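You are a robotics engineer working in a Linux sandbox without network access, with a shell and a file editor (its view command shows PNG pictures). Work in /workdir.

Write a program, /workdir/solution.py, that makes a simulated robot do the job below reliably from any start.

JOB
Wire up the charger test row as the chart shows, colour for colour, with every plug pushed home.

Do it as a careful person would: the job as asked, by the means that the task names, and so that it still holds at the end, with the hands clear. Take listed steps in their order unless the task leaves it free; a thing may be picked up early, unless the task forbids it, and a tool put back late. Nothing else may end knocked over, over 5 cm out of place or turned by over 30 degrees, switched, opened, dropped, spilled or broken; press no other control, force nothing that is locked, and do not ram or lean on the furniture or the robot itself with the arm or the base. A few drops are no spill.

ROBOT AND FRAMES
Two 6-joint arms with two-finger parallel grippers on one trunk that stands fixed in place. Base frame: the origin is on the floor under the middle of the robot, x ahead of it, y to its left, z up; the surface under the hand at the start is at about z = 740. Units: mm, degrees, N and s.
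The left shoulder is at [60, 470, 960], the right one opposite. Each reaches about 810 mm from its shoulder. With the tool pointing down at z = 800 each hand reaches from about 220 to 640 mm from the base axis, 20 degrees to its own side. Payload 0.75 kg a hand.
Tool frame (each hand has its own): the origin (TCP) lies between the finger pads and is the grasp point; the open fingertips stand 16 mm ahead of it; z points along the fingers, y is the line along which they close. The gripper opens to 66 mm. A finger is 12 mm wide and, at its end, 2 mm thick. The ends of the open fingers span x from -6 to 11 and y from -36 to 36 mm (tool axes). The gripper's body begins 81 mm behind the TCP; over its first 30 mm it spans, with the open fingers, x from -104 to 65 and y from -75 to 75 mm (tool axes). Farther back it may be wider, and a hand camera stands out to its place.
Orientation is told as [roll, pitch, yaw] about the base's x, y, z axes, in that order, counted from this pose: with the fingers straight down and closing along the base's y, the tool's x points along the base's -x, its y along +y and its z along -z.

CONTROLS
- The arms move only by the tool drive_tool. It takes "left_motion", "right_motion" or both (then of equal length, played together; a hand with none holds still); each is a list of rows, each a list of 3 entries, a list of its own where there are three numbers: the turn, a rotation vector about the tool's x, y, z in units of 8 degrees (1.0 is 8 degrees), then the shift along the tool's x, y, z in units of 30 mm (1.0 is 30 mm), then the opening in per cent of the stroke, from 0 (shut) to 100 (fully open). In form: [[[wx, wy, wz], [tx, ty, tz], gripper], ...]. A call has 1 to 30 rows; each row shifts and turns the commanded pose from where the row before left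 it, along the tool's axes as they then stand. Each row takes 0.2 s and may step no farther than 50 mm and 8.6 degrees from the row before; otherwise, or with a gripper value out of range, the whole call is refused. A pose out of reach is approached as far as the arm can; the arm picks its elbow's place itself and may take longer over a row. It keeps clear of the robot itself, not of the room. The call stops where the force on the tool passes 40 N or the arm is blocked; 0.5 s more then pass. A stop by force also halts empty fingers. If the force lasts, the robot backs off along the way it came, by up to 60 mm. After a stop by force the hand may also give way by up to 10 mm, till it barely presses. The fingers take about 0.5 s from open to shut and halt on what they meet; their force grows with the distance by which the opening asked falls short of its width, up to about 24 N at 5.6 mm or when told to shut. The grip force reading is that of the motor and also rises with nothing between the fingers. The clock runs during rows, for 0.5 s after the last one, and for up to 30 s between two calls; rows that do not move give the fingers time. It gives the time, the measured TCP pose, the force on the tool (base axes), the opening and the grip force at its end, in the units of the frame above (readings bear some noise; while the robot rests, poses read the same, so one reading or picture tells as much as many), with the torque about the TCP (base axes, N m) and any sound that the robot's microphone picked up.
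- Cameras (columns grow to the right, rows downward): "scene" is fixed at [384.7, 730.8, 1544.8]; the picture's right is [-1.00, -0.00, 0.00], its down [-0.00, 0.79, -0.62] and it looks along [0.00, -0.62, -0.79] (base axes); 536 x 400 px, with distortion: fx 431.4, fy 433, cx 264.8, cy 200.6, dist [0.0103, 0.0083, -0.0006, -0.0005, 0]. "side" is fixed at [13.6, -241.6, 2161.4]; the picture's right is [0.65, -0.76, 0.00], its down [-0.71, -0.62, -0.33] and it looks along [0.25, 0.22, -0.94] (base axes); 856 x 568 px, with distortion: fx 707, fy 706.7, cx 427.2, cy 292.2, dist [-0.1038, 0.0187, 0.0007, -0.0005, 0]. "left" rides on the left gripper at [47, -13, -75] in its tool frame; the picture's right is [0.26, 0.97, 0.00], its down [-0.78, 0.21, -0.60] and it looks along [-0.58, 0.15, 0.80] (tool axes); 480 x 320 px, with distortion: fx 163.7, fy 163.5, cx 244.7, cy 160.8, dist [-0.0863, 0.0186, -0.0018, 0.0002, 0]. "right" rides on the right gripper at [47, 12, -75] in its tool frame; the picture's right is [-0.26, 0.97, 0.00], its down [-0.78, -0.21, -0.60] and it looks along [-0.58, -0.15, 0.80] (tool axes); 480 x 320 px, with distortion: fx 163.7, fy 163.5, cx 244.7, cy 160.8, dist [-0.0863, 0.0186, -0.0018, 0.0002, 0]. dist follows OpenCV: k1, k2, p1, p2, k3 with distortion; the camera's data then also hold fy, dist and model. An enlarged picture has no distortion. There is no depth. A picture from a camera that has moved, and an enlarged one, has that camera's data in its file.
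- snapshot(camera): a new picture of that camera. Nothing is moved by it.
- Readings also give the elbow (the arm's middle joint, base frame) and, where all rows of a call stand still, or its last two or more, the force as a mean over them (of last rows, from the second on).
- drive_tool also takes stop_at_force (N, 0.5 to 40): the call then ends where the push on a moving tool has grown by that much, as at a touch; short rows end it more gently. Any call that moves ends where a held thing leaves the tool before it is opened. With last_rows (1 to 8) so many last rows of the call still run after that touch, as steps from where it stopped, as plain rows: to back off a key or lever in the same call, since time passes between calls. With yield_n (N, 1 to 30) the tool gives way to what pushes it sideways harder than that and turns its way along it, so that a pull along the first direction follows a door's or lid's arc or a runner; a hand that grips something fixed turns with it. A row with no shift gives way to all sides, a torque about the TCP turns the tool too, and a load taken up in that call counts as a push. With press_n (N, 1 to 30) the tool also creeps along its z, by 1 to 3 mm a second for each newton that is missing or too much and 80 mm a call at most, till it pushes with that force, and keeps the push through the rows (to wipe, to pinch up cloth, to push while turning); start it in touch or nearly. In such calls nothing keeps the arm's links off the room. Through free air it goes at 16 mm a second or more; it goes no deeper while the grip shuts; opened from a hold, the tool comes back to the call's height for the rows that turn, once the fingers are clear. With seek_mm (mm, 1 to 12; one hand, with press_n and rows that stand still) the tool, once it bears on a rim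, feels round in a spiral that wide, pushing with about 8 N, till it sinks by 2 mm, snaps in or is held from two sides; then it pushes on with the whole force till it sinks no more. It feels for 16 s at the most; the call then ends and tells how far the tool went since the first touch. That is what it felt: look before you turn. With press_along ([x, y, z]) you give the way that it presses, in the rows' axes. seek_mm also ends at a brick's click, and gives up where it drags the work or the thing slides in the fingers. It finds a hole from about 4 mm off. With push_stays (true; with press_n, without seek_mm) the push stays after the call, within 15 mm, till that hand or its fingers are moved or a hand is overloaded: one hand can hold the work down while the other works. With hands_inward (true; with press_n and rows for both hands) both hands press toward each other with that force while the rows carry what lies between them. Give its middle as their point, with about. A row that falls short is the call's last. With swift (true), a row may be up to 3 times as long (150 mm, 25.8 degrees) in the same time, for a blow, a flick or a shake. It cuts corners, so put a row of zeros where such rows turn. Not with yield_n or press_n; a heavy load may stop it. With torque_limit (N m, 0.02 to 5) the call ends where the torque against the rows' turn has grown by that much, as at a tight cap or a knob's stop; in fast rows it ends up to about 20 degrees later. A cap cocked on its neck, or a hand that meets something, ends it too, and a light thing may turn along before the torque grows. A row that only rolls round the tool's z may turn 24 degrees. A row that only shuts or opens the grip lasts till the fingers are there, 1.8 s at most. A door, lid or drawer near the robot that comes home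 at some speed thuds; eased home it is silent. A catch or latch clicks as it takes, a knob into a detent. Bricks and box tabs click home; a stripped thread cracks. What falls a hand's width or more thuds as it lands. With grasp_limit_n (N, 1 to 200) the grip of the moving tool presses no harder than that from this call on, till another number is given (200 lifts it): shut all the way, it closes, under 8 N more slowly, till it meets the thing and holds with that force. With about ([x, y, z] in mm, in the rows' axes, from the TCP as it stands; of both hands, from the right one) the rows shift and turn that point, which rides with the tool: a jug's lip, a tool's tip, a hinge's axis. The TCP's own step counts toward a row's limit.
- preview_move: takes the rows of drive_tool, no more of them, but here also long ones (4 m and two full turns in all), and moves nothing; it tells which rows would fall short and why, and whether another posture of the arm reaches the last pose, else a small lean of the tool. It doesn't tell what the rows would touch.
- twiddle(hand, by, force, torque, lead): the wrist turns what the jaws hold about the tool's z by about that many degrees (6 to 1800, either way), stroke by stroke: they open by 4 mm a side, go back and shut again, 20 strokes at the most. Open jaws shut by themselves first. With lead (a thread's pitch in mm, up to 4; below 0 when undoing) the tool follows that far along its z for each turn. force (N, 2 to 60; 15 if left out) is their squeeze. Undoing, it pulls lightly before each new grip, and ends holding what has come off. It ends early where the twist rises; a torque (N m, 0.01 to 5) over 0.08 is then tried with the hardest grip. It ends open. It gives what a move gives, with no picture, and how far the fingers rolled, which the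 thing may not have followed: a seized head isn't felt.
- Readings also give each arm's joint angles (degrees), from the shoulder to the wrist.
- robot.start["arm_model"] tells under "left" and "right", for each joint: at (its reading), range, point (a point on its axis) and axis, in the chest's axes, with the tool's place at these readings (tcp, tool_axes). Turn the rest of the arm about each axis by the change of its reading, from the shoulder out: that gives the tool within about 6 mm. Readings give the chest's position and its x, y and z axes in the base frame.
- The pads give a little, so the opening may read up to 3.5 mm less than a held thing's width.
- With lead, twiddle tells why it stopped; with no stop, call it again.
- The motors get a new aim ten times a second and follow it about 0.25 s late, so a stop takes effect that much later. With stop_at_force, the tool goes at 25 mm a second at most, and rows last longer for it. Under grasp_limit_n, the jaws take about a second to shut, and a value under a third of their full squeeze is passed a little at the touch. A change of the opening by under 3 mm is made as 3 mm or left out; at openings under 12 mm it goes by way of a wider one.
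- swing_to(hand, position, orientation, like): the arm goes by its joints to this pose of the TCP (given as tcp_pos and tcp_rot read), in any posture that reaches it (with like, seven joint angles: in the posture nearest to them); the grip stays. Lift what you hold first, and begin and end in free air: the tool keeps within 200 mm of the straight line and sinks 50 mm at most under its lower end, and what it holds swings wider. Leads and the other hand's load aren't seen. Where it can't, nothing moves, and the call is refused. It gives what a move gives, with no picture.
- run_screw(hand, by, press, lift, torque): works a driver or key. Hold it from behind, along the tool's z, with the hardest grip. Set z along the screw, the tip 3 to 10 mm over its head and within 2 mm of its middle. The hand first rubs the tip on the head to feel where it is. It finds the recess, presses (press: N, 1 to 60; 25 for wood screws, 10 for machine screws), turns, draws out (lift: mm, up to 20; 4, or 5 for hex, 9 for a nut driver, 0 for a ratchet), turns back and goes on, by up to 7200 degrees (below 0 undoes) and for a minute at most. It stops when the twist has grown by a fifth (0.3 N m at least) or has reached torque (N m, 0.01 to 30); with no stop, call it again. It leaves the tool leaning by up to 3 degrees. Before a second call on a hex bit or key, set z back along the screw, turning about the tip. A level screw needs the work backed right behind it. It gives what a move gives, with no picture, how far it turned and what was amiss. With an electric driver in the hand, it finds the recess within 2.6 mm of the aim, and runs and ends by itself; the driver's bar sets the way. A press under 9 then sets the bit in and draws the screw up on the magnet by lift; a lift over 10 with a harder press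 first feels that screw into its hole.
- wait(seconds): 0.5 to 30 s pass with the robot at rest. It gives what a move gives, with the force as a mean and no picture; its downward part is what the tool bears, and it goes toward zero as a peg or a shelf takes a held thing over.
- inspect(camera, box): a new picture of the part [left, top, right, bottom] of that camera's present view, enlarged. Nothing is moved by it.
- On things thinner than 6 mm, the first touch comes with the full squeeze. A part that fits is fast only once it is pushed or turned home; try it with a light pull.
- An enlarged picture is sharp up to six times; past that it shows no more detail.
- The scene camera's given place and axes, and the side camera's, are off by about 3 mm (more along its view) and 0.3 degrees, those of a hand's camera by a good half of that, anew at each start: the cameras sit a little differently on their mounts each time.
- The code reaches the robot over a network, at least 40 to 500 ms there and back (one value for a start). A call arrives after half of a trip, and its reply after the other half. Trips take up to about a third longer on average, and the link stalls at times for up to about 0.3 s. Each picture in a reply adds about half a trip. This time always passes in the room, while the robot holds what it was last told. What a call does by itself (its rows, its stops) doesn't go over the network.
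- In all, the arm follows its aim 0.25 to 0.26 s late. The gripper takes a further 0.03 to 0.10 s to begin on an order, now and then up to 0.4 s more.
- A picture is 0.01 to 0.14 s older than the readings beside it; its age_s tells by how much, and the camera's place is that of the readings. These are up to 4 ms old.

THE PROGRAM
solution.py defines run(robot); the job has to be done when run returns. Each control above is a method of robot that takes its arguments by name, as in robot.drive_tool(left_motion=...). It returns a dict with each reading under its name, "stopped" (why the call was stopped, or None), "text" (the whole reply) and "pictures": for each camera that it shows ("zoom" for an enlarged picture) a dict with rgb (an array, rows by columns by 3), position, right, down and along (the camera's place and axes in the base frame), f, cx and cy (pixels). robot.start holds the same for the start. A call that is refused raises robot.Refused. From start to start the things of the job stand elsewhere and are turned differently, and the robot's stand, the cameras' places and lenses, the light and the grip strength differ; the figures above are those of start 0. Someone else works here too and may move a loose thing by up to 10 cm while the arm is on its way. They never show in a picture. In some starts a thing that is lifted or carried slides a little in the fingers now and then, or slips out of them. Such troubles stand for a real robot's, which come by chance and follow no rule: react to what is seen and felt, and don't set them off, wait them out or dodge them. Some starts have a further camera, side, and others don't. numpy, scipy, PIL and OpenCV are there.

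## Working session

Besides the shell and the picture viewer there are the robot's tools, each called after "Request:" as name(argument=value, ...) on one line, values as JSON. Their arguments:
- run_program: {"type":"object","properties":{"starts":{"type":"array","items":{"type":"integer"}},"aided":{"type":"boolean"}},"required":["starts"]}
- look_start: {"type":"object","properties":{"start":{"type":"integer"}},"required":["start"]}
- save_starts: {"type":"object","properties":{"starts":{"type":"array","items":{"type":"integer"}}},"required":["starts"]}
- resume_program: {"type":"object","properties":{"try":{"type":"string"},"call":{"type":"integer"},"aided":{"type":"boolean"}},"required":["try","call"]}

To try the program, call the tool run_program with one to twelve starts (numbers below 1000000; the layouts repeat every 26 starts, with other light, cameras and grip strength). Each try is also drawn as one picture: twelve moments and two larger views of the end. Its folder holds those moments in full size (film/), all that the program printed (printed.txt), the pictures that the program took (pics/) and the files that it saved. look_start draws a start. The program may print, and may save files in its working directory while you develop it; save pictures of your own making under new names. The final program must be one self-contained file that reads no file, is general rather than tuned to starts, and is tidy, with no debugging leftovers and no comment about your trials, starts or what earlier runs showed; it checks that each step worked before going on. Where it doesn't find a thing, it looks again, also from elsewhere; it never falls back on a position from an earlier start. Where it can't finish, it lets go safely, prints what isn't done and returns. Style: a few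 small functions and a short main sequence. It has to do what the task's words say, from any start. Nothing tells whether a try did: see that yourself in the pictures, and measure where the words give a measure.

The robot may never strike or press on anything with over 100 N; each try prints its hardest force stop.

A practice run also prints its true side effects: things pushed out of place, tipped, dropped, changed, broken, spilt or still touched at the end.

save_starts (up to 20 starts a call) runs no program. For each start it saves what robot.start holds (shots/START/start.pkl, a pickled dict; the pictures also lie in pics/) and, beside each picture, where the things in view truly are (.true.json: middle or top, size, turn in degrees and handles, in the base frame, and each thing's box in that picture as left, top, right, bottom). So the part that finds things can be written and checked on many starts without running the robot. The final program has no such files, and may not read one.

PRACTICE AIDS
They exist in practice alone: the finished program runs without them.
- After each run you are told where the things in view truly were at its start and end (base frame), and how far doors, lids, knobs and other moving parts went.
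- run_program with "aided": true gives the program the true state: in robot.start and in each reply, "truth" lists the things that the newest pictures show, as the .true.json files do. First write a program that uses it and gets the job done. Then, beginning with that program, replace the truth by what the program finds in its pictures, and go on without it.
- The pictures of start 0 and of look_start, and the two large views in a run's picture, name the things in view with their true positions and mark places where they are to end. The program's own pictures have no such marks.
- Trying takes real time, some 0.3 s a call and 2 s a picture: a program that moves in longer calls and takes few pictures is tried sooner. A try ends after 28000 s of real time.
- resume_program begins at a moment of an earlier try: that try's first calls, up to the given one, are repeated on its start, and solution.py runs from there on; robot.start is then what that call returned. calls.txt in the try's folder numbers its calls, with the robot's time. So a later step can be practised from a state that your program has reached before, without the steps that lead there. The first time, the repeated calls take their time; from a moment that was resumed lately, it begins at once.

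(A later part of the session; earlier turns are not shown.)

```bash
cd /workdir && wc -l src/*.py && cat build.sh && cat src/model.py
```

```text
   278 src/arm.py
   192 src/geo.py
  1066 src/job.py
   182 src/model.py
   405 src/vision.py
  2123 total
#!/bin/bash
# dev build (with logging) by default; "./build.sh final" strips the lines marked #D
cd /workdir; S="src/geo.py src/model.py src/vision.py src/arm.py src/job.py"
if [ "$1" = final ]; then cat $S | grep -v '#D$' > solution.py; else cat $S dbg.py "$@" > solution.py; fi
cat $S dbg.py libx.py | sed "s/LOG=open('o.txt','w')/LOG=sys.stdout/" > lib.py
python3 -m py_compile solution.py


# ---------------------------------------------------------------- the things of the job
# Everything is placed in the row's frame: the origin is on the bench under the middle
# of the front faces, x runs into the boxes, y to the left and z up.

PITCH = 159.5
STATIONS = (2 * PITCH, 0.0, -2 * PITCH)
SUPPLY, METER = PITCH, -PITCH
STATION_SIZE = (70.6, 53.2, 80.1)       # depth, half width, height
CASE_SIZE = (86.0, 90.3, 78.1)
BOXES = [(np.array([0, y - w, 0]), np.array([d, y + w, h]))
         for ys, (d, w, h) in ((STATIONS, STATION_SIZE), ((SUPPLY, METER), CASE_SIZE)) for y in ys]
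BENCH_HEIGHT = 740.0
STAND = (np.array([-400.0, -900, 800]), np.array([181.0, 900, 832]))      # the robot's own slab, base frame


def station_dc(number):
    return 0.0, STATIONS[number - 1] + 27, 29.9


def station_usb(number):
    return 0.0, STATIONS[number - 1] - 27, 68.0


def case_socket(middle, place):
    return 0.0, middle + 100 - 40 * place, 33.9


CHART = {
    'red': (station_dc(1), case_socket(SUPPLY, 1)),
    'yellow': (case_socket(SUPPLY, 2), station_dc(2)),
    'green': (case_socket(SUPPLY, 3), station_dc(3)),
    'black': (case_socket(SUPPLY, 4), case_socket(METER, 1)),
    'blue': (station_usb(1), case_socket(METER, 2)),
    'white': (station_usb(2), case_socket(METER, 3)),
    'orange': (case_socket(METER, 4), station_usb(3)),
}
USB = ('blue', 'white', 'orange')
LONG = ('green', 'blue')

# A plug's frame: the origin in the middle of its body, x toward the tip.
BODY = 13.0                             # half length of the body
TIP, NECK = 23.0, -21.5                 # where it ends, and where it can be held behind the body
CORD = 2.2                              # a cord's radius


def half_size(colour):
    return np.array([BODY, 9.0 if colour in USB else 6.0, 6.0])


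def period(colour):
    """The roll after which a plug looks the same."""
    return 180 if colour in USB else 90


def lead_length(colour):
    return distance(*CHART[colour]) + 195


def seated(socket, roll=0.0):
    """The pose of a plug that is home."""
    return pose(socket - BODY * X, euler(roll, 0, 0))


TONES = {name: np.array(rgb, float) for name, rgb in {
    'wood': (190, 165, 120), 'shade': (112, 96, 68), 'grain': (165, 125, 95), 'hole': (60, 50, 40),
    'grey': (125, 135, 150), 'cream': (200, 195, 180),
    'red': (190, 66, 60), 'yellow': (216, 188, 52), 'green': (62, 142, 78), 'black': (48, 47, 46),
    'blue': (58, 98, 178), 'white': (215, 215, 213), 'orange': (228, 124, 55)}.items()}
LEADS = list(CHART)

# The hand in tool axes, as convex parts. A finger's y counts outward from its pad.
FINGER = [np.array([(s * x, y, z) for s in (1, -1) for x, y, z in part], float) for part in (
    [(6.2, 0.8, 16.3), (6.2, 2.8, 16.3), (6, 2.5, -48), (12.5, 22, -14), (12, 20, -48)],
    [(12.5, 10, -20), (12.5, 20, -14), (12.5, 29, -15), (12.5, 36, -21), (12.5, 37, -32), (12.5, 5, -48)],
    [(12, 5, -40), (12, 36, -34), (14, 6, -68), (14, 40, -68)])]
HOUSING = [corners(low, high) for low, high in (
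    ((-28, -75, -111), (28, 75, -81)), ((-104, -30, -130), (65, 30, -81)), ((20, -30, -90), (60, 30, -68)))]


def fingers(opening):
    return [(part + opening / 2 * Y) * [1, s, 1] for part in FINGER for s in (1, -1)]


@lru_cache
def hand_points(opening):
    return np.array([a + t * (b - a) for part in fingers(opening) + HOUSING
                     for a, b in combinations(part, 2) for t in np.linspace(0, 1, 5)])


def row_edges():
    """Points on the row's sharp edges. Each has a tangent, a direction across it, the normal
    of its face, the step in log colour across it, a side that must be unseen, and a weight."""
    edges, none = [], np.zeros(3)

    def step(a, b):
        return np.log(TONES[b] / TONES[a])

    def line(a, b, across, normal, change, gap, unseen=none, weight=1.0):
        a, b = np.array(a, float), np.array(b, float)
        count = max(2, int(np.linalg.norm(b - a) / gap))
        for t in (np.arange(count) + 0.5) / count:
            edges.append((a + t * (b - a), unit(b - a), across, normal, change, unseen, weight))

    def ring(middle, radius, change, count):
        for angle in np.arange(count) * 2 * np.pi / count:
            out = np.cos(angle) * Y + np.sin(angle) * Z
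            edges.append((middle + radius * out, np.cross(X, out), out, -X, change, none, 1.0))

    def slot(middle, change):
        for s in (1, -1):
            line(middle + 2.9 * s * Z - 6 * Y, middle + 2.9 * s * Z + 6 * Y, s * Z, -X, change, 2.5)
            line(middle + 6.7 * s * Y - 2 * Z, middle + 6.7 * s * Y + 2 * Z, s * Y, -X, change, 1.3)

    depth, half, top = STATION_SIZE
    for number, y in enumerate(STATIONS, 1):
        for z, below, above in ((19.5, 'wood', 'black'), (42.8, 'black', 'grain'), (57.7, 'grain', 'white')):
            line([0, y - half + 3, z], [0, y + half - 3, z], Z, -X, step(below, above), 6)
            for s in (1, -1):
                line([3, y + s * half, z], [depth - 3, y + s * half, z], Z, s * Y, step(below, above), 8)
        ring(station_dc(number), 7.15, step('white', 'black'), 16)
        ring(station_dc(number), 4.95, step('black', 'white'), 12)
        slot(station_usb(number), step('hole', 'white'))
        rim = step('white', 'wood')
        for s in (1, -1):
            side = y + s * (half - 0.3)
            line([0.6, side, 22], [0.6, side, 41], s * Y, -X, step('black', 'wood'), 4, s * Y, 0.3)
            line([4, side, top - 0.5], [depth - 4, side, top - 0.5], s * Y, Z, rim, 8, s * Y, 0.3)
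        line([depth - 0.5, y - half + 4, top - 0.5], [depth - 0.5, y + half - 4, top - 0.5], X, Z, rim, 8, X, 0.3)
    depth, half, top = CASE_SIZE
    for y, tone in ((SUPPLY, 'grey'), (METER, 'cream')):
        for place in (1, 2, 3, 4):
            if y == SUPPLY or place == 1:
                ring(case_socket(y, place), 3.3, step('hole', tone), 16)
            else:
                slot(case_socket(y, place), step('hole', tone))
        hue = step('wood', tone) - step('wood', tone).mean()
        line([0, y - half + 5, 2.3], [0, y + half - 5, 2.3], Z, -X, hue, 6, weight=0.4)
        for s in (1, -1):
            side = y + s * (half - 0.5)
            line([1, side, 7], [1, side, top - 5], s * Y, -X, -hue, 8, s * Y, 0.2)
    return [np.array(column, float) for column in zip(*edges)]


ROW_EDGES = row_edges()


def row_outline(eye, around=(0, 0, 0), radius=np.inf):
    points, tangents, across, normals, steps, unseen, weights = ROW_EDGES
    sight = unit(eye - points)
    seen = ((sight * normals).sum(1) > 0.15) & ((sight * unseen).sum(1) <= 0)
    seen &= np.linalg.norm(points - around, axis=1) < radius
    for low, high in BOXES:
        seen &= ~crosses(points + 2 * normals, sight, low, high)
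    return points[seen], tangents[seen], across[seen], weights[seen], steps[seen]


def plug_outline(eye, colour, rounding=2.0):
    """Points on the silhouette of a plug's rounded body and strain relief."""
    half = half_size(colour)
    core, axes, found = half - rounding, np.eye(3), []
    for k in range(3):
        i, j = (k + 1) % 3, (k + 2) % 3
        for a, b in product((1, -1), repeat=2):
            middle = a * core[i] * axes[i] + b * core[j] * axes[j]
            out = unit(np.cross(axes[k], eye - middle))
            out *= np.sign(a * out[i] + b * out[j])
            if min(a * out[i], b * out[j]) >= 0:
                found += [(middle + t * axes[k] + rounding * out, axes[k], out)
                          for t in np.linspace(-core[k], core[k], 10 if k == 0 else 8)]
    body = len(found)
    for s, x in product((1, -1), np.linspace(-22, -14.5, 5)):
        out = s * unit(np.cross(X, eye))
        found.append((x * X + (3.9 + 0.1 * (x + BODY)) * out, unit(X + 0.1 * out), out))
    points, tangents, across = (np.array(column) for column in zip(*found))
    sight = unit(eye - points)
    relief = np.arange(len(points)) >= body
    behind = crosses(points - 60 * sight, sight, -half - 0.5, half + 0.5)
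    under = crosses(points - 60 * sight, sight, np.array([-30, -3.6, -3.6]), np.array([-BODY - 1, 3.6, 3.6]))
    keep = np.where(relief, ~behind, ~under)
    return points[keep], tangents[keep], across[keep], np.where(relief, 0.5, 1.0)[keep], None
```

```bash
cd /workdir && sed -n 1,480p src/job.py
```

```text
# ---------------------------------------------------------------- planning

MOST_TRIES = 26                                         # for one socket
WEDGE = 6.0                                             # an opening that neither pinches nor gathers cords
PINCH = 16.0                                            # the opening with which the fingers come down around a cord
Job = namedtuple('Job', 'colour socket plug hoist')     # hoist: None, or how the lead is lifted clear and laid anew
Hoist = namedtuple('Hoist', 'arm spot')                 # spot is where the held plug is at the end of that
Way = namedtuple('Way', 'cost kind arm tilt held')      # held is the pose of what is taken in the tool's frame
NO_WAY = Way(np.inf, None, None, None, None)


def cheapest(ways):
    return min([NO_WAY, *ways], key=first)


def jaws(colour, held=np.eye(4)):
    """The opening with which the fingers come down around a plug's body, or its neck if it is to be held there."""
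    return PINCH if apply(inverse(held), 12 * Z)[0] < NECK + 4 else 2 * half_size(colour)[1] + 11


@lru_cache(None)
def hold(tilt, roll=0, along=-1, depth=4.8, yaw=0):
    """A plug's pose in the tool's frame: the hand leans back by tilt and aside by roll,
    and its fingertips reach depth below the plug's axis."""
    axes = euler(roll, 0, 0) @ euler(0, -tilt, yaw) @ FINGERS_DOWN
    lowest = (corners((-6.2, -12, 16.3), (6.2, 12, 16.3)) @ axes.T)[:, 2].min()
    return inverse(pose(along * X - axes[:, 2] * (lowest + depth) / axes[2, 2], axes))


def is_in_socket(plug):
    return plug[2, 3] > 22 and plug[0, 3] > -TIP - 3


def unrolled(plug):
    return rolled(plug, -roll_of(plug))


def twist(held, period=180):
    """How far the pads are rolled about a held plug's axis from lying flat on its sides."""
    return wrapped(np.degrees(np.arctan2(held[1, 2], held[1, 1])), period)


def tilt_of(held):
    return np.degrees(np.arctan2(held[2, 0], -held[0, 0]))


def upright(held, colour):
    """Of the poses in which a held plug looks the same, the one with its top toward the hand."""
    return min((rolled(held, roll) for roll in range(0, 360, period(colour))), key=lambda T: T[0, 0] * T[1, 1])


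def misfit(held, colour, opening):
    """How far the opening of the fingers is from what they would read on a plug held like this."""
    return abs(3 + 2 * (half_size(colour) - 2) @ abs(held[1, :3]) - opening)


def pinched(held, colour, opening):
    """The poses that a plug may have once the pads have shut on it, the likeliest first."""
    ahead = unit(held[:3, 0] * [1, 0, 1])
    held = pose(held[:3, 3] * [1, 0, 1], turn(np.cross(held[:3, 0], ahead)) @ held[:3, :3])
    flat = round(twist(held, 90))
    poses = [upright(rolled(held, roll), colour) for roll in {0, flat, flat + 90 * (colour in USB)}]
    return sorted(poses, key=lambda T: misfit(T, colour, opening))


class Cell:
    """The robot and what is known of its workplace."""

    def __init__(self, robot):
        self.calibration = Calibration()
        self.arms = [Arm(robot, side, self.calibration) for side in ('left', 'right')]
        self.bench = None           # mapped once the row is found
        self.wired = set()
        self.hanging = []           # jobs for plugs that are in their sockets but not home
        self.tries = Counter()      # by socket, and failed pushes by socket and arm
        self.fumbles = Counter()    # failed picks in a row, by socket
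        self.turns = Counter()      # the way in which a plug was last turned over, by socket
        self.tugs, self.reseats = Counter(), Counter()
        self.visited = {colour: [] for colour in LEADS}         # where each lead has been taken from
        self.active = self.lead = None
        self.on_top = False         # whether the lead in work is known to lie on top of all others

    @property
    def row(self):
        return self.arms[0].errors[0]

    @property
    def obstacles(self):
        return BOXES + [(socket - np.array([42, 9, 7]), socket + np.array([0, 9, 7])) for socket in self.wired]

    def heard(self, sound):
        return sum(arm.sounds.count(sound) for arm in self.arms)

    def open_sockets(self, colour):
        return [socket for socket in CHART[colour] if socket not in self.wired]

    def slack(self, colour, points):
        """How much of a lead is left over when it runs from its wired end to points."""
        for end in set(CHART[colour]) & self.wired:
            return lead_length(colour) - 45 - apart(points, end - 45 * X)
        return np.full(points.shape[:-1], 1000.0)

    def room(self, T, opening):
        """The gap between the fixed things and the hand at a pose or on its way down to it."""
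        points = apply(T, hand_points(opening))
        low = points[points[:, 2] < 100]
        near = low[low[:, 0] > -60]
        return min(apply(self.row, low)[:, 0].min(initial=np.inf) - STAND[1][0],
                   points[hand_points(opening)[:, 2] < -10, 2].min() - 4,
                   *(gap_to(near, *box) for box in self.obstacles))

    def effort(self, arm, T, opening, margin=4.0):
        """The cost of bringing a hand down to a pose: infinite if it can't get there."""
        cost = arm.strain(T) + 0.3 * arm.strain(raised(T, 70))
        room = self.room(T, opening) if cost < np.inf else 0
        return cost + max(0, margin + 4 - room) / 6 if room > margin else np.inf

    def use(self, arm):
        """Give one arm the room over the bench."""
        if self.active not in (None, arm):
            self.active.park()
        self.active = arm
        return arm

    def note(self, view):
        self.bench.paint(view, self.row, self.obstacles)


def best_roll(cell, arm, held, colour, socket):
    """Cost and roll of the easiest way to push a held plug into its socket."""
    opening, plumb = 2 * half_size(colour)[1] + 4, -twist(held)
    rolls = [0] if colour in USB else plumb + np.array([0, -12, 12, -24, 24])
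    efforts = [cell.effort(arm, seated(socket, roll) @ inverse(held), opening, margin=0.5) for roll in rolls]
    return min((effort + abs(roll - plumb) / 30, roll) for effort, roll in zip(efforts, rolls))


def insertions(cell, colour, socket):
    """The hands and holds with which a socket can be served, if not far worse than the best."""
    ways = []
    for arm, tilt in product(cell.arms, (20, 25, 30, 35, 39)):
        cost = best_roll(cell, arm, hold(tilt), colour, socket)[0] + 1.5 * cell.tries[socket, arm]
        ways.append(Way(cost + abs(tilt - 31) / 25, 'insert', arm, tilt, hold(tilt)))
    return [way for way in ways if way.cost < cheapest(ways).cost + 1.2]


def direct_way(cell, job, ways):
    """The easiest of these ways for a plug as it lies. A rolled one is taken high up, with the hand rolled too."""
    roll, options = roll_of(job.plug), []
    leans = {0, int(np.clip(roll / 2, -24, 24)) * (abs(roll) > 8)}
    shallow = abs(roll) > 8 or cell.bench.clutter(job.colour, job.plug) > 0.02
    for way, lean in product(ways, leans):
        held = hold(way.tilt, lean, depth=2.5 + abs(lean) / 5) if shallow else way.held
        T = unrolled(job.plug) @ inverse(held)
        effort = cell.effort(way.arm, T, jaws(job.colour))
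        winds = effort < 2.5 and not job.hoist and way.arm.winds(T, seated(job.socket) @ inverse(way.held))
        if effort < 2.5 and abs(roll - lean) < 27 and not winds:
            options.append(way._replace(cost=way.cost + 0.5 * effort + abs(roll - lean) / 20, held=held))
    return cheapest(options)


def staging_way(cell, colour, plug, arms):
    """The easiest grasp of any kind. Among other leads the fingertips stay above their cords."""
    along = min((-1, -7, 6), key=lambda along: cell.bench.clutter(colour, plug, along) + abs(along + 1) / 150)
    depth = 2.0 if cell.bench.clutter(colour, plug, along) > 0.02 else 4.8
    ways, best = [], (roll_of(plug) if abs(roll_of(plug)) < 52 else wrapped(roll_of(plug), 90)) / 2
    for arm, tilt, roll, yaw in product(arms, (5, 20, 35), (0, -12, 12, -22, 22), (0, 180)):
        held = hold(tilt, roll, along, max(depth, min(5.5, abs(roll) / 4)), yaw)
        cost = cell.effort(arm, unrolled(plug) @ inverse(held), jaws(colour))
        ways.append(Way(cost + abs(roll - best) / 15 + yaw / 120 + abs(tilt - 20) / 60, 'stage', arm, tilt, held))
    return cheapest(ways)


def turning_way(cell, job):
    """The easiest grasp at the round neck of a plug on its side, with the hand rolled so that it can lay it flat.
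    A plug that has rolled back is turned the other way."""
    ways = []
    for arm, tilt, roll, yaw in product(cell.arms, (0, 10, 20), (-32, -24, 24, 32), (0, 180)):
        held = hold(-tilt if yaw else tilt, roll, NECK, 3 + abs(roll) / 5 + tilt / 10, yaw)
        left = abs(wrapped(roll_of(job.plug) - roll, 180))
        cost = cell.effort(arm, unrolled(job.plug) @ inverse(held), PINCH) if left < 80 else np.inf
        again = twist(held) * cell.turns[job.socket] > 0
        ways.append(Way(cost + left / 15 + abs(tilt - 10) / 30 + 2.5 * again, 'turn', arm, tilt, held))
    return cheapest(way for way in ways if way.cost < 9.5)


def plan(cell, job):
    """How to take a plug: straight for its socket if that can be done, else to lay it somewhere better."""
    clear = cell.bench.clutter(job.colour, job.plug) < 0.04 + 0.025 * cell.tries[job.socket]
    way, arms = NO_WAY, [job.hoist.arm] if job.hoist else cell.arms
    if clear and cell.fumbles[job.socket] % 4 < 2:
        way = direct_way(cell, job, [way for way in insertions(cell, job.colour, job.socket) if way.arm in arms])
    if job.colour in USB and abs(roll_of(job.plug)) > 50 and cell.fumbles[job.socket] % 4 < 2:
        way = turning_way(cell, job)
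    return way if way.kind else staging_way(cell, job.colour, job.plug, arms)


def may_tug(cell, job):
    return not is_in_socket(job.plug) and cell.tugs[job.socket] < 2 + cell.tries[job.socket] // 4


def is_buried(cell, job):
    """Whether a plug lies under another lead, or has proved too hard to take where it is."""
    patience = 0 if cell.bench.neighbours(job.colour, job.plug) else 2
    return cell.bench.cover(job.colour, job.plug) > 0.07 or cell.fumbles[job.socket] > patience


def tugging_way(cell, colour, point, known):
    """A way to pinch a lead's cord near a point, where no other lies, and the piece of cord that it is for.
    The piece must also lie on a known track: one that shows in the same place from two sides is not in the air."""
    bench, pieces = cell.bench, []
    shunned = [(end, 110) for end in set(CHART[colour]) & cell.wired] + [(T[:3, 3], 35) for T in bench.plugs(colour)]
    foreign, track = bench.foreign(colour), cv2.dilate(np.uint8(known), np.ones((3, 3)))
    lattices = [np.outer(size, np.linspace(-1, 1, 19)) for size in ((9, 11), (22, 18))]
    for piece in bench.cord_pieces(colour):
        near, far = (bench.share(foreign, piece, *lattice) for lattice in lattices)
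        if near < 0.02 and all(distance(piece[:3, 3], place) > radius for place, radius in shunned):
            strayed = 1 - bench.share(track, piece, np.linspace(-10, 10, 11), [0])
            tried = sum(distance(piece[:3, 3], place) < 25 for place in cell.visited[colour])
            pieces.append((distance(piece[:3, 3], point) / 40 + 8 * far + 3 * strayed + 1.5 * tried, piece))
    best = NO_WAY, None
    for cost, piece in sorted(pieces, key=first):
        if cost > best[0].cost:
            break
        for arm, tilt, roll, yaw in product(cell.arms, (2, 12), (0, -14, 14), (0, 180)):
            held = hold(tilt, roll, 0, CORD, yaw)
            total = cost + cell.effort(arm, piece @ inverse(held), PINCH) + abs(roll) / 10 + tilt / 30
            if total < best[0].cost:
                best = Way(total, 'tug', arm, tilt, held), piece
    return best


def trailed(start, goals, end):
    """Where a plug comes to lie (x, y, yaw) when its cord is drawn straight from a start to each of these goals."""
    trail, ends = distance(start[:2], end[:2]), np.tile(end[:2], (len(goals), 1))
    for pinch in np.linspace(start[:2], goals[:, :2], 12):
        ahead = unit(ends - pinch)
        ends = pinch + ahead * np.minimum(trail, np.linalg.norm(ends - pinch, axis=1, keepdims=True))
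    return np.c_[ends, np.degrees(np.arctan2(ahead[:, 1], ahead[:, 0]))]


def tug_shift(cell, job, way, piece, end):
    """The level shift of a pinched piece of cord that best draws the lead's end to an open place."""
    start, colour = piece[:3, 3], job.colour
    shifts = np.array([size * euler(0, 0, angle) @ X for size, angle in product(range(40, 161, 20), range(0, 360, 15))])
    goals = start + shifts
    places = trailed(start, goals, end)
    drawn = apart(places, end)
    swing = wrapped(places[:, 2] - np.degrees(np.arctan2(*(end - start)[1::-1])))
    path = np.linspace(np.r_[start[:2], 0], np.c_[goals[:, :2], places[:, 2]], 10)
    crossed = np.mean([crowding(cell, colour, step) for step in path], axis=0)
    costs = (25 * crowding(cell, colour, places) + (8 * crossed + 0.3) * np.linalg.norm(shifts, axis=1) / 60
             + np.maximum(0, 45 - drawn) / 8 + np.maximum(0, abs(places[:, 0] + 160) - 50) / 20 + (swing / 70) ** 2
             + abs(places[:, 1] - job.socket[1]) / 400)
    allowed = (abs(goals[:, 0] + 170) < 100) & (cell.slack(colour, goals) > distance(start, end) + 20)
    best = np.inf, np.zeros(3)
    for cost, shift in sorted(zip(costs[allowed], shifts[allowed]), key=first):
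        if cost < best[0]:
            effort = cell.effort(way.arm, pose(shift + 10 * Z) @ piece @ inverse(way.held), PINCH)
            best = min(best, (cost + effort / 2, shift), key=first)
    return best[1]


def crowding(cell, colour, places):
    """How much of the room that a plug and the fingers need at these places is taken by other leads."""
    return cell.bench.shares(cell.bench.foreign(colour), places, np.linspace(-24, 28, 14), np.linspace(-30, 30, 16))


def staging_spots(cell, job):
    """Costs and poses of places within the lead's reach where a plug might be laid, the cheapest first.
    A cord keeps a sharp bend, so the plug should point away from where its cord comes from."""
    colour, socket, plug, hoist = job
    places = np.array(list(product(range(-240, -90, 20), range(-440, 441, 20), range(-90, 91, 30))), float)
    places = places[cell.slack(colour, places) > 60]
    shift, trail = (places[:, :2] - apply(plug, -back * X)[:2] for back in (0, 400 if hoist else 120))
    shift, swing = np.linalg.norm(shift, axis=1), wrapped(places[:, 2] - heading(plug))
    bend = swing - wrapped(np.degrees(np.arctan2(trail[:, 1], trail[:, 0])) - heading(plug))
    tried = sum(np.exp(-(apart(places, place) / 40) ** 2) for place in cell.visited[colour])
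    idle = (shift < 35) & (abs(swing) < 25) & (hoist is None)
    costs = (25 * crowding(cell, colour, places) + shift / 200 + (bend / 90) ** 2 + 2 * idle + 0.4 * tried
             + apart(places, socket) / 300 + abs(places[:, 2]) / 200)
    return [(costs[i], lying(*places[i])) for i in np.argsort(costs)[:1500]]


def release_pose(spot, held, colour, lean):
    """The tool's pose that lays a held plug on a spot with the hand rolled by lean."""
    T = rolled(spot, lean - twist(held)) @ inverse(held)
    points = hand_points(jaws(colour, held))
    heights = apply(T, points)[:, 2] - 8 * (points[:, 2] < -10)
    return raised(T, 2.5 - min(heights.min(), underside(T @ held, colour) + 1))


def unhandy(cell, job, spot, ways):
    """A cost for the chance that a plug laid on a spot can't go straight to its socket by one of these ways."""
    jobs = (job._replace(plug=spot @ pose(axes=euler(0, 0, off)), hoist=None) for off in (0, -20, 20))
    return 0.9 * sum(direct_way(cell, turned, ways).cost >= cheapest(ways).cost + 1.2 for turned in jobs)


def staging_pose(cell, job, arm, held):
    """The tool's pose that lays a held plug flat where it can go straight to its socket, or the next best thing."""
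    colour, lean, ways = job.colour, twist(held), insertions(cell, job.colour, job.socket)
    start = release_pose(lying(*job.plug[:2, 3], heading(job.plug)), held, colour, 0)
    least, best = np.inf, start
    for cost, spot in staging_spots(cell, job):
        for most, extra in ((45, 0), (20, min(abs(lean) - 20, 25) / 10))[:1 + (abs(lean) > 20)]:
            if cost + extra < least:
                T = release_pose(spot, held, colour, np.clip(lean, -most, most))
                if cell.effort(arm, T, jaws(colour, held), margin=6) < 2 and not arm.winds(start, T):
                    least, best = min((least, best), (cost + extra + unhandy(cell, job, spot, ways), T), key=first)
    return best


def aloft(arm, held, point, yaw, pitch, turns=(0, -20, 20)):
    """Cost and pose of the tool that holds a plug at a point most easily, about in a direction and tipped up."""
    grip, options = inverse(rolled(held, -twist(held))), []
    for aside, extra in product(turns, (0, -20, 20, 35)):
        T = pose(point, euler(0, -max(0, pitch + extra), yaw + aside)) @ grip
        options.append((arm.strain(T) + abs(aside) / 40 + abs(extra) / 40, T))
        if options[0][0] < 0.5:
            break
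    return min(options, key=first)


def peeling(arm, held, colour, end):
    """Costs and tool poses along the arc on which a held plug peels its lead off the bench, toward the other end."""
    plug, length, turns = arm.tool @ held, lead_length(colour), (0, -30, 30, -60, 60, -90, 90, -135, 135)
    feet = np.linspace(end, plug[:3, 3], 11)[1:] * [1, 1, 0]
    tops = [aloft(arm, held, foot + (length + 35) * Z, heading(plug), 40, turns) for foot in feet]
    best = np.argmin([cost + i / 2 for i, (cost, _) in enumerate(tops)])
    out, yaw = plug[:3, 3] * [1, 1, 0] - feet[best], heading(tops[best][1] @ held)
    return [aloft(arm, held, feet[best] + np.cos(angle) * out + np.sin(angle) * (length - 45) * Z,
                  heading(plug) + wrapped(yaw - heading(plug)) * angle / 2, 40 * np.sin(angle), turns)
            for angle in np.radians((25, 55))] + [tops[best]]


def paying_out(arm, held, colour, spot):
    """Costs and tool poses along the arc on which a hanging lead is laid straight behind a spot for its held plug."""
    radius = lead_length(colour) - 35
    yield aloft(arm, held, apply(spot, [-radius, 0, radius + 70]), heading(spot), 40)
    for angle in (*np.radians((85, 60, 38)), np.arcsin(100 / radius)):
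        point = apply(spot, radius * np.array([np.cos(angle) - 1, 0, np.sin(angle)]))
        yield aloft(arm, held, point, heading(spot), 40 * np.sin(angle))


def laying_sites(cell, job, direct):
    """Costs and poses of both plugs for the lines on which a hanging lead might be laid, the cheapest first."""
    colour, socket, _, _ = job
    length, (other,) = lead_length(colour) - 5, set(CHART[colour]) - {socket}
    ends = np.array(list(product(range(-270, -50, 15), range(-540, 541, 20), range(40, 141, 10))), float)
    ends[:, 2] *= np.sign(other[1] - socket[1])
    angles = np.radians(ends[:, 2])
    spots = ends - np.c_[length * np.cos(angles), length * np.sin(angles), np.full(len(ends), 180)]
    inside = np.all([(abs(p[:, 0] + 162) < 110) & (abs(p[:, 1]) < 550)
                     & (apply(cell.row, p * [1, 1, 0])[:, 0] > STAND[1][0] + 45) for p in (ends, spots)], axis=0)
    ends, spots = ends[inside], spots[inside]
    drag = np.maximum(0, apart(ends, socket - 70 * X) - (length - 55))
    costs = (25 * crowding(cell, colour, ends) + (0 if direct else 10) * crowding(cell, colour, spots) + drag / 40
             + apart(ends, other) / 300 + (apart(spots, socket) / 200) ** 2)
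    return [(costs[i], lying(*spots[i]), lying(*ends[i])) for i in np.argsort(costs)[:1500]]


def best_laying(cell, job, way):
    """Cost and spot of the held plug for the best line to lay a hanging lead on, with its other plug at hand."""
    other = job._replace(socket=(set(CHART[job.colour]) - {job.socket}).pop())
    ways, best, tried = insertions(cell, job.colour, other.socket), (np.inf, None), 0
    for cost, spot, end in laying_sites(cell, job, way.kind == 'insert'):
        if cost > best[0] or tried == 30:
            break
        arc = paying_out(way.arm, way.held, job.colour, spot)
        if all(effort < 2 for effort, _ in arc):
            best, tried = min(best, (cost + unhandy(cell, other, end, ways), spot), key=first), tried + 1
    return best


def hoisting_job(cell, jobs, sockets):
    """The best job that lifts a lead clear by one of these plugs and takes it toward one of these sockets, or None."""
    colour, options = jobs[0].colour, []
    for (_, _, plug, _), arm, socket in product(jobs, cell.arms, sockets):
        job = Job(colour, socket, plug, Hoist(arm, None))
        way = plan(cell, job)
        if way.kind:
            tried = sum(distance(plug[:3, 3], place) < 25 for place in cell.visited[colour])
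            options.append((way.cost + 2.5 * (way.kind != 'insert') + 1.5 * tried + cell.tries[socket] / 2
                            + 10 * cell.bench.clutter(colour, plug) + 20 * cell.bench.cover(colour, plug), job, way))
    best = np.inf, None
    for cost, job, way in sorted(options, key=first):
        if cost < best[0]:
            more, spot = best_laying(cell, job, way)
            log('   hoist?', job.socket[1], job.plug[:2, 3], way.arm.side, way.kind, round(cost, 1), round(more, 1), spot is not None and pp(spot))  #D
            best = min(best, (cost + more, job._replace(hoist=Hoist(way.arm, spot))), key=first)
    return best[1]


def loose_ends(cell, colour):
    """A job for each loose plug of a lead on the map, else one without a plug for each open socket."""
    sockets = cell.open_sockets(colour)
    plugs = cell.bench.plugs(colour)[:len(sockets)] if sockets else []
    middle = np.mean([plug[1, 3] for plug in plugs]) if len(plugs) > 1 else None
    lefts = [plug[1, 0] > 0 if middle is None else plug[1, 3] > middle for plug in plugs]
    jobs = [Job(colour, sockets[0 if is_left else -1], plug, None) for plug, is_left in zip(plugs, lefts)]
    jobs = jobs or [Job(colour, socket, None, None) for socket in sockets]
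    return [job for job in jobs if cell.tries[job.socket] < MOST_TRIES]


def pull(job):
    """How far a plug's way to its socket draws its lead along. Below 0 it folds the cord back."""
    return (job.socket[1] - job.plug[1, 3]) * (1 if job.socket == CHART[job.colour][0] else -1)


def covered(cell, colour):
    """How much of the loose leads lies where a lead's loop will."""
    (left, right), bench, front = np.array(CHART[colour])[:, 1], cell.bench, -200 if colour in LONG else -150

    def inside(points):
        return (points[..., 0] > front) & (right - 30 < points[..., 1]) & (points[..., 1] < left + 30)

    loose = [other for other in LEADS if other != colour and cell.open_sockets(other)]
    return sum((0.4 if other in LONG else 1) * (min(1, (bench.traced(other) & inside(bench.POINTS)).sum() / 60)
               + sum(inside(plug[:3, 3]) for plug in bench.plugs(other))) for other in loose)


def next_lead(cell):
    """The lead to go on with: a begun one, else the one that will cover least of the others. The long ones go last."""
    def cost(colour):
        sockets = cell.open_sockets(colour)
        tried = max(0, sum(cell.tries[socket] for socket in sockets) - 4)
        return (8 * len(sockets) - (3 + 3 * cell.on_top) * (colour == cell.lead) + 4 * (colour in LONG)
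                + covered(cell, colour) + 1.5 * tried + 2 * (not cell.bench.plugs(colour)))

    return min((colour for colour in LEADS if loose_ends(cell, colour)), key=cost, default=None)


def needs_hoist(cell, job):
    """Whether a loose lead may lie under another, or its other plug would be dragged far over the bench."""
    colour, plugs = job.colour, cell.bench.plugs(job.colour)[:2]
    drag = max(distance(plug[:3, 3], job.socket - 70 * X) for plug in plugs) - lead_length(colour)
    under = colour not in LONG or any(cell.bench.touches(colour, other) for other in LEADS if other not in LONG)
    return len(cell.open_sockets(colour)) == 2 and (drag > 80 if cell.on_top else drag > 20 or under)


def fresh_start(cell, job):
    """For a plug that is hard to get at or to lay flat: the job that unplugs its lead and hoists it anew, or None."""
    wired = set(CHART[job.colour]) & cell.wired
    if not wired or cell.tries[job.socket] % 8 < 7:
        return None
    cell.tries[job.socket] += 1
    cell.wired -= wired
    hoisting = hoisting_job(cell, [Job(job.colour, end, seated(end), None) for end in wired], wired)
    if hoisting is None:
        cell.wired |= wired
    return hoisting


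def next_job(cell, colour):
    """The end of a lead to go on with, and how."""
    def cost(job):
        by_stand = (cell.row @ job.plug)[0, 3] < STAND[1][0] + 40
        return (10 * cell.bench.clutter(colour, job.plug) - job.plug[0, 3] / 60 + 1.5 * by_stand
                + 1.5 * max(0, cell.tries[job.socket] - 3) - max(0, pull(job)) / 60)

    jobs = loose_ends(cell, colour)
    job = jobs[0] if jobs[0].plug is None else min(jobs, key=cost)
    if job.plug is not None and needs_hoist(cell, job):
        return hoisting_job(cell, jobs, CHART[colour]) or job
    return fresh_start(cell, job) or job


# ---------------------------------------------------------------- looking

def row_guesses(robot):
    """Score and pose in the base frame of the row as each camera shows it, those that most agree on first."""
    found = []
    for camera, picture in robot.start['pictures'].items():
        if camera == 'side': continue  #D
        box = [0, 0, *picture['rgb'].shape[1::-1]]
        found.append(find_row(View(robot.inspect(camera=camera, box=box)['pictures']['zoom'])))
        log('row', camera, found[-1][0], pp(found[-1][1]))  #D

    def backing(guess):
```

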